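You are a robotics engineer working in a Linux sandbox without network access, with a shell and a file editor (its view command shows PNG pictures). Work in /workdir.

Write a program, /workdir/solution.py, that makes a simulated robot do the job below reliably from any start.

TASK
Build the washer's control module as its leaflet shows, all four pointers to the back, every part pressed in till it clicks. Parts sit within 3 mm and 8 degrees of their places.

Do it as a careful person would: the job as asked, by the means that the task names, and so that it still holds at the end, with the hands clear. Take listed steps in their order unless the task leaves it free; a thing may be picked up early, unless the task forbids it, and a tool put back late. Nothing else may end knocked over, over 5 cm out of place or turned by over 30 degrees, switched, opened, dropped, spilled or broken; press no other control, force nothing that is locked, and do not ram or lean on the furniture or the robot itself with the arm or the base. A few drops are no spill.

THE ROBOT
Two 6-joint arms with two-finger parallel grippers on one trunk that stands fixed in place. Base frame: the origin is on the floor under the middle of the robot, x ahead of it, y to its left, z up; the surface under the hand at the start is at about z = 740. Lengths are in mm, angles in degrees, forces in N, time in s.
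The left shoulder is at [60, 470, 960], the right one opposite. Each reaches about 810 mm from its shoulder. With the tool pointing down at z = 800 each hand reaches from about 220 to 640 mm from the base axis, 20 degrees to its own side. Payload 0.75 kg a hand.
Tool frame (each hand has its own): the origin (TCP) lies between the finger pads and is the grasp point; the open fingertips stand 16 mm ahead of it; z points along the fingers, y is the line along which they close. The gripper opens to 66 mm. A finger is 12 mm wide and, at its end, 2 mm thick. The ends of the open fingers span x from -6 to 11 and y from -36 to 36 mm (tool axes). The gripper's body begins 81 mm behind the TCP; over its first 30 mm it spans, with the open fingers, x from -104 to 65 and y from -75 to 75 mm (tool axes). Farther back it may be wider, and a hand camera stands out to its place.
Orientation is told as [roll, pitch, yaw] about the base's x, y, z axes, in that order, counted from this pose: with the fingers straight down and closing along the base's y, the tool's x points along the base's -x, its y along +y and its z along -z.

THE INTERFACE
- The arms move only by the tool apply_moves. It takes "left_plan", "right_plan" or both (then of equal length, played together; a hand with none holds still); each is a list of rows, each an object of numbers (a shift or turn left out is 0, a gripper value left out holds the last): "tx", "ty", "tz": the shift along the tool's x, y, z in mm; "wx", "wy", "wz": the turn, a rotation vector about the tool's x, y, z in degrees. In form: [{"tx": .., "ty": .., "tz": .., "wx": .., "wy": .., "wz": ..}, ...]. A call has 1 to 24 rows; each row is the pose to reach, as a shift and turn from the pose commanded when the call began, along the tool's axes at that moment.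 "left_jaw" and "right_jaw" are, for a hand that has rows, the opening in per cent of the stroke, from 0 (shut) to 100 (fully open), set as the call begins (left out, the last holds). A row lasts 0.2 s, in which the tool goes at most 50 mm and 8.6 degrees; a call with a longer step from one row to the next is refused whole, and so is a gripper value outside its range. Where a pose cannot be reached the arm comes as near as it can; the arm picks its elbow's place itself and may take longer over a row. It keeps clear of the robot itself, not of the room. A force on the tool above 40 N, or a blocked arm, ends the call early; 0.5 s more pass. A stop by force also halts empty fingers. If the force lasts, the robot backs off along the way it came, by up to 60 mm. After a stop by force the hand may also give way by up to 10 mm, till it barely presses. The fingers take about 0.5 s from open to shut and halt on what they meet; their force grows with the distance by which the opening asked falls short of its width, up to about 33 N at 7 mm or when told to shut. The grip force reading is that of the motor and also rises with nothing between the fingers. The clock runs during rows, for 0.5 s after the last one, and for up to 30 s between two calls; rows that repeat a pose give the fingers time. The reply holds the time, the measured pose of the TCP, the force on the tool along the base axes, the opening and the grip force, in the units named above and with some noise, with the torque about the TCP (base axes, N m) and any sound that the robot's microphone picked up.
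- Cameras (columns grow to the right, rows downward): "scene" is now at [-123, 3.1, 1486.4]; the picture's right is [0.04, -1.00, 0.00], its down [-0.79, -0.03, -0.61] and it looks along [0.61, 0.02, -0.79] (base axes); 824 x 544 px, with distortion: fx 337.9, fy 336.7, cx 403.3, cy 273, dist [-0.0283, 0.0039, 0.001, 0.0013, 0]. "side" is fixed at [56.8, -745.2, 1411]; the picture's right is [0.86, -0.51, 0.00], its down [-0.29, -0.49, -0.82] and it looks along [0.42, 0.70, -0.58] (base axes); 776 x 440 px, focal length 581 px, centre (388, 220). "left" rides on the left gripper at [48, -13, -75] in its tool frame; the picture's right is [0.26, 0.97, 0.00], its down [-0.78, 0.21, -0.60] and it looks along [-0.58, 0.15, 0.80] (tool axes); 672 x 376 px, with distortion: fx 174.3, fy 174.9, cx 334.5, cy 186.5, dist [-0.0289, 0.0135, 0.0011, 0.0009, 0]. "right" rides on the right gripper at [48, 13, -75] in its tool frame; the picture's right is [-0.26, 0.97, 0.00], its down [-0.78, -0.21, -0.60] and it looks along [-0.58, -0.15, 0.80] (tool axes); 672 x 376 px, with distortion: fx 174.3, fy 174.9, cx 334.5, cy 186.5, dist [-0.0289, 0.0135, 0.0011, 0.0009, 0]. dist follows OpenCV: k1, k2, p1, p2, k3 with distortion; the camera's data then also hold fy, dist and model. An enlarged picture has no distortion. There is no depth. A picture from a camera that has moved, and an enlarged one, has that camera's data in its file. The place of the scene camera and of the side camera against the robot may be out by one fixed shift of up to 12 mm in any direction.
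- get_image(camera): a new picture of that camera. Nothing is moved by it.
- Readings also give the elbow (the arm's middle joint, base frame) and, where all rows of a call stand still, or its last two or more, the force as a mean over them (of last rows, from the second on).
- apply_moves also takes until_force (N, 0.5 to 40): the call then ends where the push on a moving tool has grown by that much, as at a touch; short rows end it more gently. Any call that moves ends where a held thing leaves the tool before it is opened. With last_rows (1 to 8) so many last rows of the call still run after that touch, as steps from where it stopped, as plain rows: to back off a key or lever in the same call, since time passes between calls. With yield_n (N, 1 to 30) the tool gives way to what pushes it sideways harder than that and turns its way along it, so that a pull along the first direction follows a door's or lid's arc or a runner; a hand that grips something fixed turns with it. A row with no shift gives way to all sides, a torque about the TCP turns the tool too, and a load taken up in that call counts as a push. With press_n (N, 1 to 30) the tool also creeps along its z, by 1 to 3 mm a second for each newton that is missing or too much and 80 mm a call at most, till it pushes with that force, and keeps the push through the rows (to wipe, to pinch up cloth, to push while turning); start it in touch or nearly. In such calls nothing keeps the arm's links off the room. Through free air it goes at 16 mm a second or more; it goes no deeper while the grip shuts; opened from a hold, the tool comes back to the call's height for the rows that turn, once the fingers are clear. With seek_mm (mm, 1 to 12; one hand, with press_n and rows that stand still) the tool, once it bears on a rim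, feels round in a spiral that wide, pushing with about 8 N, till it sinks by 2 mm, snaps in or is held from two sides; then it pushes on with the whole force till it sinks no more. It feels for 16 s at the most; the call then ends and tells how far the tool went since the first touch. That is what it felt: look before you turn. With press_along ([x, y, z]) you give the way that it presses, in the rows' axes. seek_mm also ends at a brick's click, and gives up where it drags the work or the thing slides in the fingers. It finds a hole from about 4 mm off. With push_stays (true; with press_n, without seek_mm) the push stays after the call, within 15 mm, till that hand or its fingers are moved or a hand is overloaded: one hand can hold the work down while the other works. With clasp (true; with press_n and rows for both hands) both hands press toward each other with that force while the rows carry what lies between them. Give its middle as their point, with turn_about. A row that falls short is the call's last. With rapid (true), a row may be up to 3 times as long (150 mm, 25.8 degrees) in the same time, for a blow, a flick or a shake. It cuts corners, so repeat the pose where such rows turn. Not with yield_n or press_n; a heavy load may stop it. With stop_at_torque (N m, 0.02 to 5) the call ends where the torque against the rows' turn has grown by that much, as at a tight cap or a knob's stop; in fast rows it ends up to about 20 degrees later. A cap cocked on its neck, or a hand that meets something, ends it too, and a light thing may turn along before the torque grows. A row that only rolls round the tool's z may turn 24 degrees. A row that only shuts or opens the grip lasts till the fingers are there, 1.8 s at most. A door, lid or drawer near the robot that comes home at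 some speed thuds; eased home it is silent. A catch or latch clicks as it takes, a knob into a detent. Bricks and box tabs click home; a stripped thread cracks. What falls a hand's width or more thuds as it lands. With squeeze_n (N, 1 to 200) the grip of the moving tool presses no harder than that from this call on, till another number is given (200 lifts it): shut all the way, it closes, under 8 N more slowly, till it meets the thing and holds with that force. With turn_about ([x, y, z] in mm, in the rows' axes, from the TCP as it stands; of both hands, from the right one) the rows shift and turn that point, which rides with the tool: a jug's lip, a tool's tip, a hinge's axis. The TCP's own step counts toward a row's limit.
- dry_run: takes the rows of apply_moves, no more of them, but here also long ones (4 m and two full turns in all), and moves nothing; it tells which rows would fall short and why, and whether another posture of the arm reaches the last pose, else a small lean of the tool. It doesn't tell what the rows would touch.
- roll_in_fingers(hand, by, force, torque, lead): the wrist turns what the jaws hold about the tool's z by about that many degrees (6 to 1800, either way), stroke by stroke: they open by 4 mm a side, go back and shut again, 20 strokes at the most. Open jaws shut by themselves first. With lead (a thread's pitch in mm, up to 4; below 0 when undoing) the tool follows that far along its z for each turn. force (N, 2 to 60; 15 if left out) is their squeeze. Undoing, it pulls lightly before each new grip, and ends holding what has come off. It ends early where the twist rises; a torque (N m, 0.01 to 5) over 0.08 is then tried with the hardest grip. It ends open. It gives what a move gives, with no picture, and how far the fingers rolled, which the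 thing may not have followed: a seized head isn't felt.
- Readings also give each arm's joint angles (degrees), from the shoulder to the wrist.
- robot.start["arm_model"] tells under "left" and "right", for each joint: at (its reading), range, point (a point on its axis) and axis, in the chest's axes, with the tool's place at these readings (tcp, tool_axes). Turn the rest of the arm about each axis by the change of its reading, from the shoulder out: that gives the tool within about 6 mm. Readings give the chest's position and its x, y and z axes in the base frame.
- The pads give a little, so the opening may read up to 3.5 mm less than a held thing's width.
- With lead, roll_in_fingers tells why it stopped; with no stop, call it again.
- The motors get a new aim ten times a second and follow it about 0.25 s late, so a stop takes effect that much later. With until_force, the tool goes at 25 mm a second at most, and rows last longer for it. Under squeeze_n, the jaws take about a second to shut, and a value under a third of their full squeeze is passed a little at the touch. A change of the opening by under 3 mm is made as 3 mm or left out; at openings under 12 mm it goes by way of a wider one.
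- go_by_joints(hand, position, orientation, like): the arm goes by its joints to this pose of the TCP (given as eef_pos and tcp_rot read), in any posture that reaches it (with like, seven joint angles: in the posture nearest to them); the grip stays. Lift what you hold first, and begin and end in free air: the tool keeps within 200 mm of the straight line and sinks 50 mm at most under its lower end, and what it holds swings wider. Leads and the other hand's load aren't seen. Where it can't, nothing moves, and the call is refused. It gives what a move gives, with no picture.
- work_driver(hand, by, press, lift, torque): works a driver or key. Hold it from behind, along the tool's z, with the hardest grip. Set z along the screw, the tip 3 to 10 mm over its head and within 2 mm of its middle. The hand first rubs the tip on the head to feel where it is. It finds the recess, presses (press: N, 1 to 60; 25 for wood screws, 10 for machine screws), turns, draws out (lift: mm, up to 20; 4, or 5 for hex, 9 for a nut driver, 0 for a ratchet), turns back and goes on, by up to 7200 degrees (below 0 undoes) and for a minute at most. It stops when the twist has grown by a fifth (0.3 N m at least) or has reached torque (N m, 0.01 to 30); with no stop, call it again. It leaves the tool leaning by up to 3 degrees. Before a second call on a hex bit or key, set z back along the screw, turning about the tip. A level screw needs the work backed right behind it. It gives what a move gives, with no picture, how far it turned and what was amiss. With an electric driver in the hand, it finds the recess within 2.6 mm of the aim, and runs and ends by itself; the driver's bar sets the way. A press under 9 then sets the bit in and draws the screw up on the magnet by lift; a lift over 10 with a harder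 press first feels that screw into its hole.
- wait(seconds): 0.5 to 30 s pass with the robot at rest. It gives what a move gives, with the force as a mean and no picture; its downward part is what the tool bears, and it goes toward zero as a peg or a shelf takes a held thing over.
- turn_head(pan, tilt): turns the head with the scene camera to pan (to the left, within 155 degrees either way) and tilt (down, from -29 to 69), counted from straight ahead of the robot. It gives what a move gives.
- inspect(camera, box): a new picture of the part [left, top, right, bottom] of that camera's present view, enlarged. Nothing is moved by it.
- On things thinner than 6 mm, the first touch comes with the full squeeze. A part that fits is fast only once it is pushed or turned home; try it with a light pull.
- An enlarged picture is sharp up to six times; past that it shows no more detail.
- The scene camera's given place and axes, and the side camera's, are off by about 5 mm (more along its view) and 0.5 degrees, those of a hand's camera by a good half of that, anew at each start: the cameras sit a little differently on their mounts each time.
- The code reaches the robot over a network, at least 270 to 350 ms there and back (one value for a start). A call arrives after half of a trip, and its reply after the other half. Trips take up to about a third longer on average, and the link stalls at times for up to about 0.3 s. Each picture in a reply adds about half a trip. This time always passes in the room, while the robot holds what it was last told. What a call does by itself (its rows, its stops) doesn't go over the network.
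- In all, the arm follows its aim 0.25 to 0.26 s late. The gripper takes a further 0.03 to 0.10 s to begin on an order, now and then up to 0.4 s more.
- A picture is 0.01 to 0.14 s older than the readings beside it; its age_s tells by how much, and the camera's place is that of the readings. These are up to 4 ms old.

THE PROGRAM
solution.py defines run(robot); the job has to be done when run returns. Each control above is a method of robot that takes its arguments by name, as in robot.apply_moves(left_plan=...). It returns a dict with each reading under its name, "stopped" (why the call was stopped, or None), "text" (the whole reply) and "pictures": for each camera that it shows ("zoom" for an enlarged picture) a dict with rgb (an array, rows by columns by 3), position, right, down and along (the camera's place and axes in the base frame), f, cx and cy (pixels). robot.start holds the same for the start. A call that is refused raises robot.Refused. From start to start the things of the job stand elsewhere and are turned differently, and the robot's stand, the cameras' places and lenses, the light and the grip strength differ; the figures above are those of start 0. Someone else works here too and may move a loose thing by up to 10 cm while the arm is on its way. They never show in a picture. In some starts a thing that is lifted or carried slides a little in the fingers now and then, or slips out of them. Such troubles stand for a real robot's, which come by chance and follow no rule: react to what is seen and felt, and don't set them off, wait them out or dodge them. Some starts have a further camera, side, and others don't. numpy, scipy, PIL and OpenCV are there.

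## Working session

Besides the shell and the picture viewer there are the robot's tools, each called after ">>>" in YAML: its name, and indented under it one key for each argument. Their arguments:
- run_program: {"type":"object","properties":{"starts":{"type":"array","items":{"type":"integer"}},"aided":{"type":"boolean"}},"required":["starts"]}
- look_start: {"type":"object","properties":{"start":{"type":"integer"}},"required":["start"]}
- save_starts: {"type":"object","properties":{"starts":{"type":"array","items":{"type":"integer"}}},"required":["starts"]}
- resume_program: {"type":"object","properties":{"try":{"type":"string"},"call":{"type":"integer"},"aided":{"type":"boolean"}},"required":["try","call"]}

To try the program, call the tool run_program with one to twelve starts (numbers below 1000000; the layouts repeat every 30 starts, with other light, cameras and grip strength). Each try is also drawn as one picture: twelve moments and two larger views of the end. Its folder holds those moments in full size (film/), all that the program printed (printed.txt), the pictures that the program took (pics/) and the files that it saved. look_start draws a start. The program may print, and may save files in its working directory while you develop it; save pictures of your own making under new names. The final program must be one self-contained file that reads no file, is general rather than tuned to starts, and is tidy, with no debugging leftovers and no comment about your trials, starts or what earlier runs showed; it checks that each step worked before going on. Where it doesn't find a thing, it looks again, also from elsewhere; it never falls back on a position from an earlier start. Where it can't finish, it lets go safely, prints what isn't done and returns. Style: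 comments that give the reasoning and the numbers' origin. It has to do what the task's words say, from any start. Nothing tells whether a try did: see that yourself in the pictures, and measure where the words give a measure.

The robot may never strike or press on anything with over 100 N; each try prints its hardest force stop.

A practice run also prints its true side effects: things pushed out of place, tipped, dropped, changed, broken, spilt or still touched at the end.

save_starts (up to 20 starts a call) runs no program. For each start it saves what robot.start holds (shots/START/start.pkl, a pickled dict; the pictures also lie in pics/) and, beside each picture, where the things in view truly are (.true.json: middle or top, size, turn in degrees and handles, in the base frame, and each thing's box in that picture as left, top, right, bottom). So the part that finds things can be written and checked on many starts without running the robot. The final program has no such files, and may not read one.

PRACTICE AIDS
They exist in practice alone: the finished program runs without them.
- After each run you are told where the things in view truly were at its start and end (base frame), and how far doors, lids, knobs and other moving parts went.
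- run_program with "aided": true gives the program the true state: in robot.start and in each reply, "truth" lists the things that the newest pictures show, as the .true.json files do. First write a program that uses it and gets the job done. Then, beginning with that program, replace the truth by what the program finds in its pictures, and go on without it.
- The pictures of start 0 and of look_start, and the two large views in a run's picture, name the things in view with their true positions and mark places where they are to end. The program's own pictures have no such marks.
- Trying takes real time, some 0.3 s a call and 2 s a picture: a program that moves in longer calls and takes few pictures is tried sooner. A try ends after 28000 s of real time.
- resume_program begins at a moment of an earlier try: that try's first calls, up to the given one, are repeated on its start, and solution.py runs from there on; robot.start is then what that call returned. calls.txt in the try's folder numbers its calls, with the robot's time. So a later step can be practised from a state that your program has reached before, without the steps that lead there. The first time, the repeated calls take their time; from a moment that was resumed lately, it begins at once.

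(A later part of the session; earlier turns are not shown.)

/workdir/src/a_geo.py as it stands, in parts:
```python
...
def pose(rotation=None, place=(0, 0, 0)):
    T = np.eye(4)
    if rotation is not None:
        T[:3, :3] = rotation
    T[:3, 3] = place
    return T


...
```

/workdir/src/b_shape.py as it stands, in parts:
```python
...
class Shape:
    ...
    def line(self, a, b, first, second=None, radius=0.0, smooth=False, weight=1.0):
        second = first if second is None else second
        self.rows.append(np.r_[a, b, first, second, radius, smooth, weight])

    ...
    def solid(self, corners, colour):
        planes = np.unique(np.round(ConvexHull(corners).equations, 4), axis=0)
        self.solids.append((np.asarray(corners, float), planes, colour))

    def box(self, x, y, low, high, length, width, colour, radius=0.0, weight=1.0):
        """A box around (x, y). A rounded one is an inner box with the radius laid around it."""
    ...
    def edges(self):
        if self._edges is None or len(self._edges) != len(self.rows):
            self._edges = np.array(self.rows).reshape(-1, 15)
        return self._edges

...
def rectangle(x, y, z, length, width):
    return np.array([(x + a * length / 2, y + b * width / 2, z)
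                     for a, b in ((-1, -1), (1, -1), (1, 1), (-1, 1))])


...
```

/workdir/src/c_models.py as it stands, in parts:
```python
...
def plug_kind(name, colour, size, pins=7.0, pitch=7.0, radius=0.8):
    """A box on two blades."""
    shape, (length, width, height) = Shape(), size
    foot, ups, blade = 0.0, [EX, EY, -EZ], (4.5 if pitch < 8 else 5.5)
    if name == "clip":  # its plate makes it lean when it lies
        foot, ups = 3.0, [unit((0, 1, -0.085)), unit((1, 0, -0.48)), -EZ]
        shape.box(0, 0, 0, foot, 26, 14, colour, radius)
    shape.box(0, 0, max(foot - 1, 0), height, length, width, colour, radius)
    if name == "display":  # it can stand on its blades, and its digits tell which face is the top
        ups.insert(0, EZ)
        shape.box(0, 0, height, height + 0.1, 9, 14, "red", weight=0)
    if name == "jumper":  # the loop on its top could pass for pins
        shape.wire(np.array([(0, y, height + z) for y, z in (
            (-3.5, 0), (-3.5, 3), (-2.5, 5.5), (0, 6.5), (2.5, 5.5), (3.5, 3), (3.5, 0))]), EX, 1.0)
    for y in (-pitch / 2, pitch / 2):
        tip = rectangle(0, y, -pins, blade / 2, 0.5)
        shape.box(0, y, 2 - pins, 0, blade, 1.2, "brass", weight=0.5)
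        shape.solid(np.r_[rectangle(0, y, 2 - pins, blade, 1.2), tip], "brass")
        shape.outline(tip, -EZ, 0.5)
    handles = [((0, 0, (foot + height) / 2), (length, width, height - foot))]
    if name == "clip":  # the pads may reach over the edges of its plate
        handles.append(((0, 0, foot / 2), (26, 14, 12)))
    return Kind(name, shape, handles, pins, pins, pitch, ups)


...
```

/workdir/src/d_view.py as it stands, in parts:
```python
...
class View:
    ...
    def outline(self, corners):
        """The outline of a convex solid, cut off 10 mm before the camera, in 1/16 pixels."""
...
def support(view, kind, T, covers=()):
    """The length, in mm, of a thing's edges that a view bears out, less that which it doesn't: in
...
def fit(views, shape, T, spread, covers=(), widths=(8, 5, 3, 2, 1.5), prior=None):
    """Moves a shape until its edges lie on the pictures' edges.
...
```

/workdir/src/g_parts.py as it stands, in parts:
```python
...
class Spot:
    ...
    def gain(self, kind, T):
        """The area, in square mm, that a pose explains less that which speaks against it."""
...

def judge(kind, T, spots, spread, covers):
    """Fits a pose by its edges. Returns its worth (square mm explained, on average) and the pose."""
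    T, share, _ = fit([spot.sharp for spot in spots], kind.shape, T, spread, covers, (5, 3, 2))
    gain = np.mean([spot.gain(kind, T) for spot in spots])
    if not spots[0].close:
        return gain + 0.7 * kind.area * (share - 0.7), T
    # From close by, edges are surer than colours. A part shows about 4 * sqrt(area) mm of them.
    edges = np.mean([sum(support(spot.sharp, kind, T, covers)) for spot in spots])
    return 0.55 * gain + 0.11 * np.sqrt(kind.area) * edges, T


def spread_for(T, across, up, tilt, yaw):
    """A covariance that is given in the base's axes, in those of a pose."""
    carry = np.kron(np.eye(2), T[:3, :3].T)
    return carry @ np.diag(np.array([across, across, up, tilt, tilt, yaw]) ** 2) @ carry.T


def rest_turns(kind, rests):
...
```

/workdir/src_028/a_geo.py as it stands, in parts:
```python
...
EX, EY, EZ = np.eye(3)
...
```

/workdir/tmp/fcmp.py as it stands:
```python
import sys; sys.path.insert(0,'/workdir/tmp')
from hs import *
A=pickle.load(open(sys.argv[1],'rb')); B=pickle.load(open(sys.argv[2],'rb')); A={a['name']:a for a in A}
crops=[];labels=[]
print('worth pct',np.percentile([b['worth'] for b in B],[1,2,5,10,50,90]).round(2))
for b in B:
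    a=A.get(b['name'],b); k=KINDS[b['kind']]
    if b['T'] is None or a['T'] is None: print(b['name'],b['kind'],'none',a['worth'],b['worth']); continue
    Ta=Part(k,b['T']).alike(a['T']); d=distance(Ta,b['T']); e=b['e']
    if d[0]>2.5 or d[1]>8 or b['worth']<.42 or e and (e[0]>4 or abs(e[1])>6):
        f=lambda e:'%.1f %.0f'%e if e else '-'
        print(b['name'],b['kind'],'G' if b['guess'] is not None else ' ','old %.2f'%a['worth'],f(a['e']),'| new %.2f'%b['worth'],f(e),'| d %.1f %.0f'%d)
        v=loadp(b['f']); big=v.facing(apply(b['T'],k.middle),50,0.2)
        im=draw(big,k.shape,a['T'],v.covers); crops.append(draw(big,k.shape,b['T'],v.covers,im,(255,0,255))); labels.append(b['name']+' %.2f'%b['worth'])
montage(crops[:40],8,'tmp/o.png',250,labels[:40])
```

View /workdir/tmp/o.png

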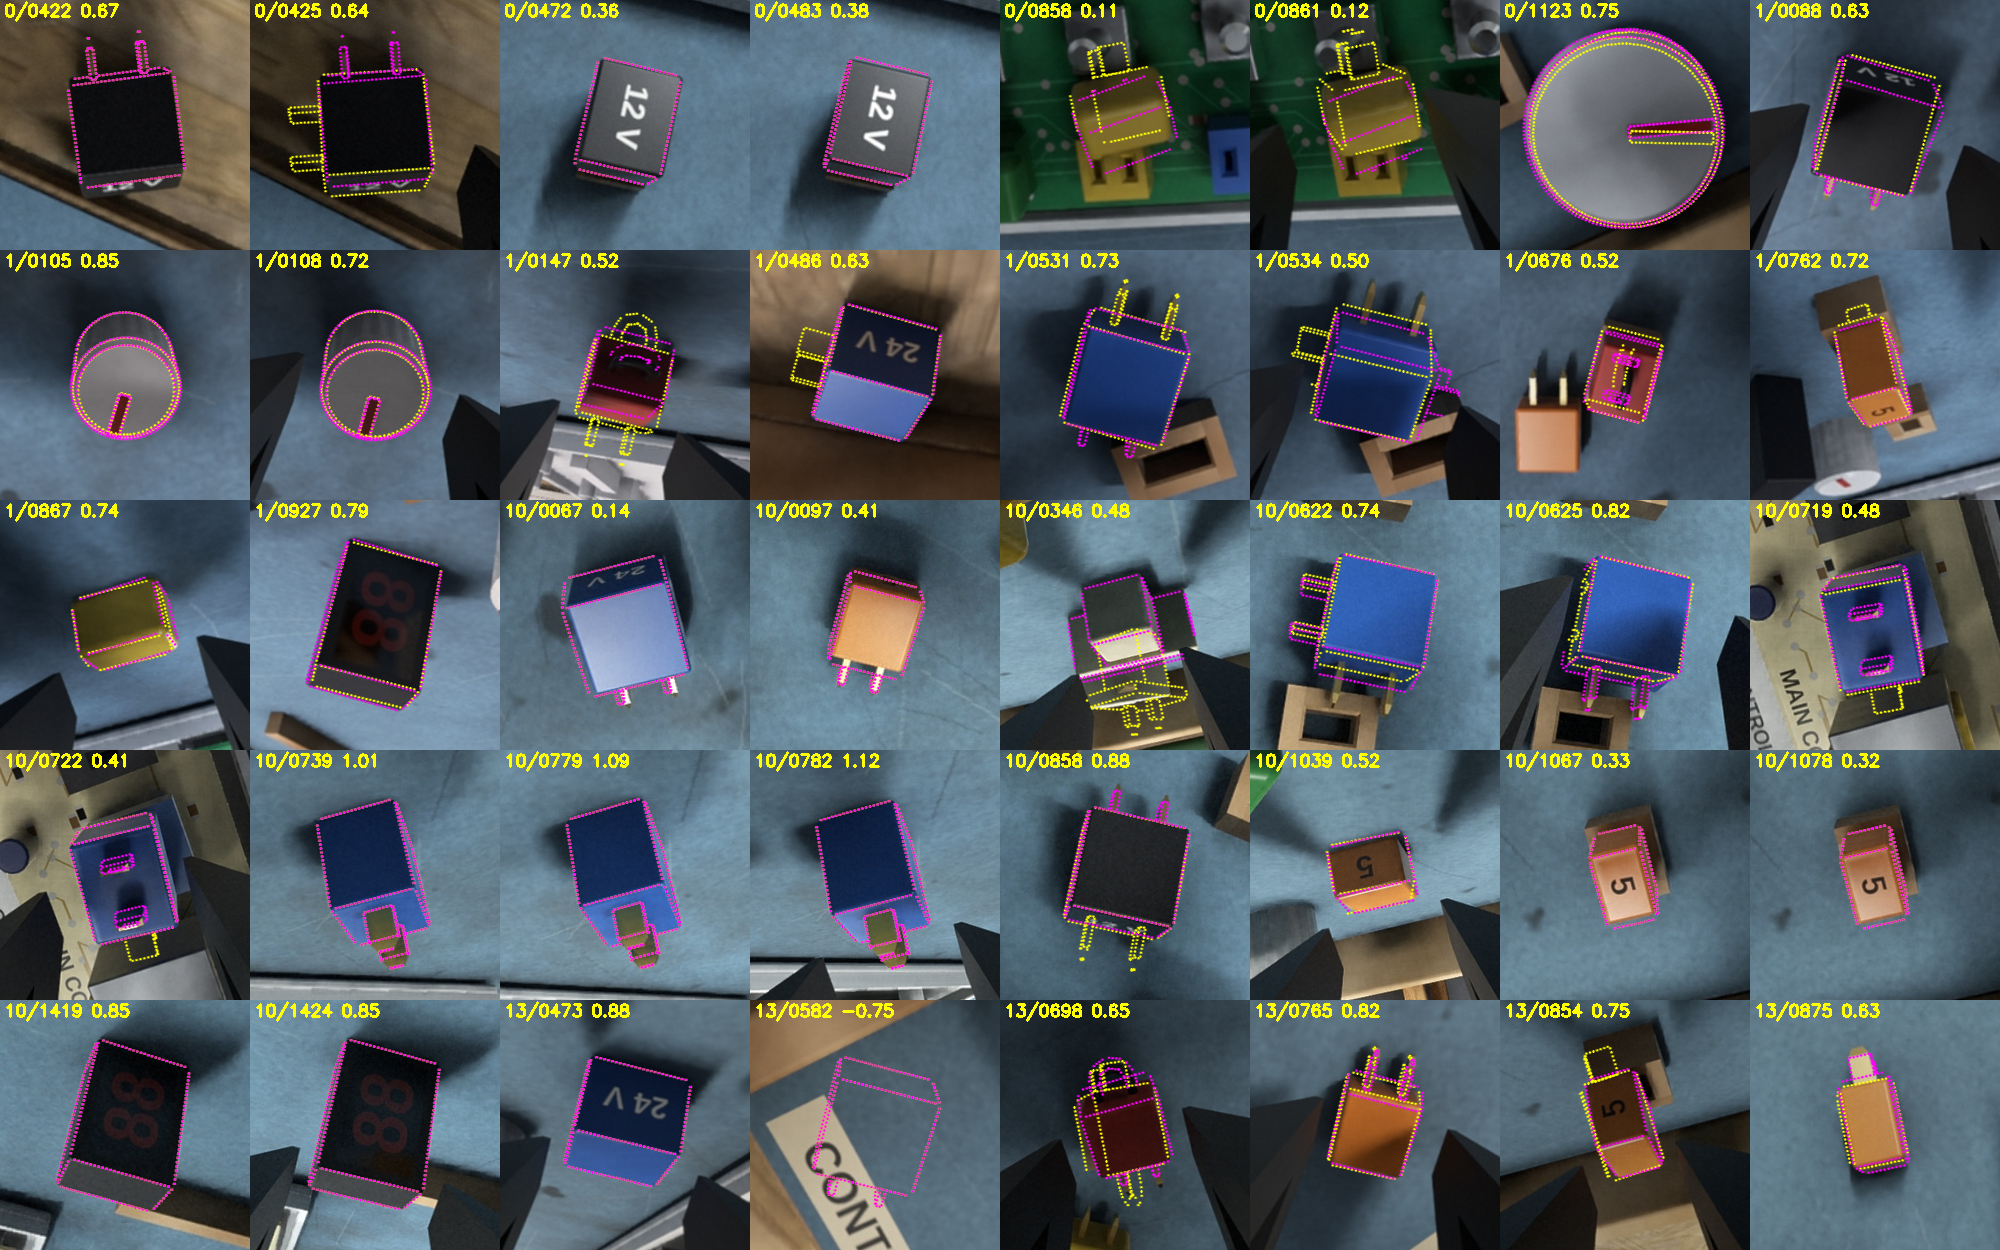

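```bash
cd /workdir && python - <<'E'
def sub(f,a,b,n=1):
    s=open(f).read(); assert s.count(a)>=1,(f,a); open(f,'w').write(s.replace(a,b,n))
f='src/g_parts.py'
s=open(f).read()
a=s.index('def judge('); b=s.index('def spread_for')
s=s[:a]+'''def judge(kind, T, spots, spread, covers):
    """Fits a pose by its edges. Returns its worth (square mm explained, on average) and the pose."""
    views = [spot.sharp for spot in spots]
    T, share, _ = fit(views, kind.shape, T, spread, covers, (7, 4, 2.5) if spots[0].close else (5, 3, 2))
    if not spots[0].close:
        return np.mean([spot.gain(kind, T) for spot in spots]) + 0.7 * kind.area * (share - 0.7), T
    # From close by, edges are surer than colours; a part shows about 4 * sqrt(area) mm of them. But
    # they are sharper than a camera's pose is known, so each view may place the part by itself.
    worth = 0.0
    for spot, view in zip(spots, views):
        free = fit([view], kind.shape, T, (2, 2, 2, 3, 3, 3), covers, (4, 2.5, 1.5))[0]
        worth += 0.55 * spot.gain(kind, free) \\
            + 0.11 * np.sqrt(kind.area) * sum(support(view, kind, free, covers))
    return worth / len(spots), T


'''+s[b:]
open(f,'w').write(s)
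sub('src/c_models.py','''        tip = rectangle(0, y, -pins, blade / 2, 0.5)
        shape.box(0, y, 2 - pins, 0, blade, 1.2, "brass", weight=0.5)
        shape.solid(np.r_[rectangle(0, y, 2 - pins, blade, 1.2), tip], "brass")
        shape.outline(tip, -EZ, 0.5)
''','''        neck, tip = rectangle(0, y, 2 - pins, blade, 1.2), rectangle(0, y, -pins, blade / 2, 0.5)
        shape.box(0, y, 2 - pins, 0, blade, 1.2, "brass", weight=0.5)
        shape.solid(np.r_[neck, tip], "brass")
        shape.outline(tip, -EZ, 0.5)
        for a, b in zip(neck, tip):
            shape.line(a, b, EX * np.sign(a[0]), EY * np.sign(a[1] - y), weight=0.5)
''')
E
time OMP_NUM_THREADS=1 python tmp/fs.py 028 tmp/fs2.pkl; sed -i 's/if d\[0\]>2.5 or d\[1\]>8 or b\[.worth.\]<.42 or e and (e\[0\]>4 or abs(e\[1\])>6):/if (d[0]>2.5 or d[1]>8) and not (e and e[0]<3.6 and abs(e[1])<4) or b["worth"]<.42 or e and (50>e[0]>6.5 or abs(e[1])>6):/' tmp/fcmp.py; python tmp/fcmp.py tmp/fs0.pkl tmp/fs2.pkl
```

```text
616 time 0.6919449978060537
worth pct [0.31 0.4  0.56 0.66 0.91 1.11]
0/0472 black relay   old 0.09 - | new 0.40 - | d 0.5 3
0/0483 black relay G old 0.06 1.1 2 | new 0.38 1.0 2 | d 0.1 0
0/0855 yellow key G old 0.83 - | new 0.63 - | d 9.7 112
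0/0858 yellow key G old 0.51 - | new 0.52 - | d 17.4 89
0/0861 yellow key G old 0.55 - | new 0.14 - | d 25.6 149
1/0147 jumper G old 0.65 8.0 80 | new 0.66 5.4 -1 | d 10.7 101
1/0867 yellow key G old 0.88 - | new 0.73 - | d 1.8 10
1/0933 display G old 0.86 3.2 1 | new 0.93 6.1 -0 | d 4.8 1
10/0097 fuse G old 0.00 1.1 2 | new 0.39 1.5 -0 | d 0.4 2
10/0622 blue relay G old 0.88 10.2 -10 | new 1.04 3.7 -1 | d 15.8 90
10/0722 blue relay G old 0.29 4.9 -89 | new 0.40 2.0 -3 | d 14.1 89
10/1067 fuse   old 0.19 - | new 0.28 - | d 0.2 2
10/1078 fuse G old 0.20 1.9 1 | new 0.37 1.8 1 | d 0.3 2
10/1350 blue key   old 0.85 - | new 0.73 - | d 6.7 2
13/0582 black relay G old -1.09 8.0 -0 | new -0.70 8.0 0 | d 0.1 2
13/0693 jumper   old 0.81 - | new 1.08 - | d 15.4 172
13/0698 jumper   old 0.76 - | new 1.01 - | d 17.6 156
13/0824 fuse   old 0.80 - | new 0.74 - | d 12.6 88
13/0854 fuse   old 0.71 - | new 0.75 - | d 23.2 121
13/1224 knob G old 0.62 9.2 16 | new 0.70 4.4 1 | d 6.8 15
13/1227 knob G old 0.59 8.6 21 | new 0.73 3.9 1 | d 7.8 20
18/0413 blue relay none -inf 0.3272112584668449
18/0492 black relay   old 0.79 - | new 0.52 - | d 14.1 90
18/0573 black relay   old 0.80 - | new 0.56 - | d 16.1 88
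18/0576 black relay   old 0.73 - | new 0.56 - | d 15.0 77
18/0699 fuse   old 0.63 - | new 0.49 - | d 10.1 7
18/0773 yellow key G old -0.32 - | new -0.07 - | d 0.0 0
18/0909 display G old 0.95 8.6 -0 | new 0.92 8.6 0 | d 0.2 1
18/0913 display G old 0.89 5.7 0 | new 0.78 8.2 1 | d 12.9 179
19/0574 black relay G old 0.96 8.6 -89 | new 0.89 8.7 -90 | d 0.1 1
19/0580 black relay G old 0.95 8.7 -90 | new 0.89 8.7 -90 | d 0.0 0
19/0702 fuse   old 0.54 - | new 0.52 - | d 8.5 9
19/0705 fuse   old 0.53 - | new 0.43 - | d 5.2 18
19/0768 green key   old 1.01 - | new 0.75 - | d 1.8 11
19/0811 yellow key   old 0.44 - | new 0.64 - | d 11.2 177
19/0814 yellow key   old 0.35 - | new 0.49 - | d 11.2 162
3/0391 black relay G old 0.86 6.7 26 | new -0.08 12.9 26 | d 10.4 7
3/0461 black relay G old 1.01 6.5 27 | new 0.70 5.7 -5 | d 11.5 89
3/0464 black relay G old 1.01 6.5 27 | new 0.67 7.3 1 | d 11.5 89
3/0501 black relay   old -0.19 - | new 0.64 - | d 19.6 90
3/0910 yellow key G old 0.68 - | new 0.62 - | d 2.3 19
3/0940 blue key G old 0.64 - | new 0.63 - | d 6.1 17
5/0906 green key   old 0.93 - | new 0.70 - | d 0.5 8
5/1017 blue key   old 0.80 - | new 0.57 - | d 3.0 7
6/0799 fuse   old 0.79 - | new 0.66 - | d 15.1 90
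6/0952 blue key G old 0.92 - | new 0.74 - | d 1.9 13
6/0957 blue key G old 0.98 - | new 0.71 - | d 1.8 15
7/0358 clip   old 0.15 - | new 0.68 - | d 8.8 132
7/0766 fuse   old 0.18 - | new 0.49 - | d 16.5 178
7/0770 fuse none -inf -inf
7/0818 fuse   old 0.30 - | new 0.31 - | d 8.3 37
7/0829 fuse G old 0.45 0.9 2 | new 0.38 0.9 2 | d 0.0 0
real	3m47.594s
user	7m25.394s
sys	0m3.152s
```

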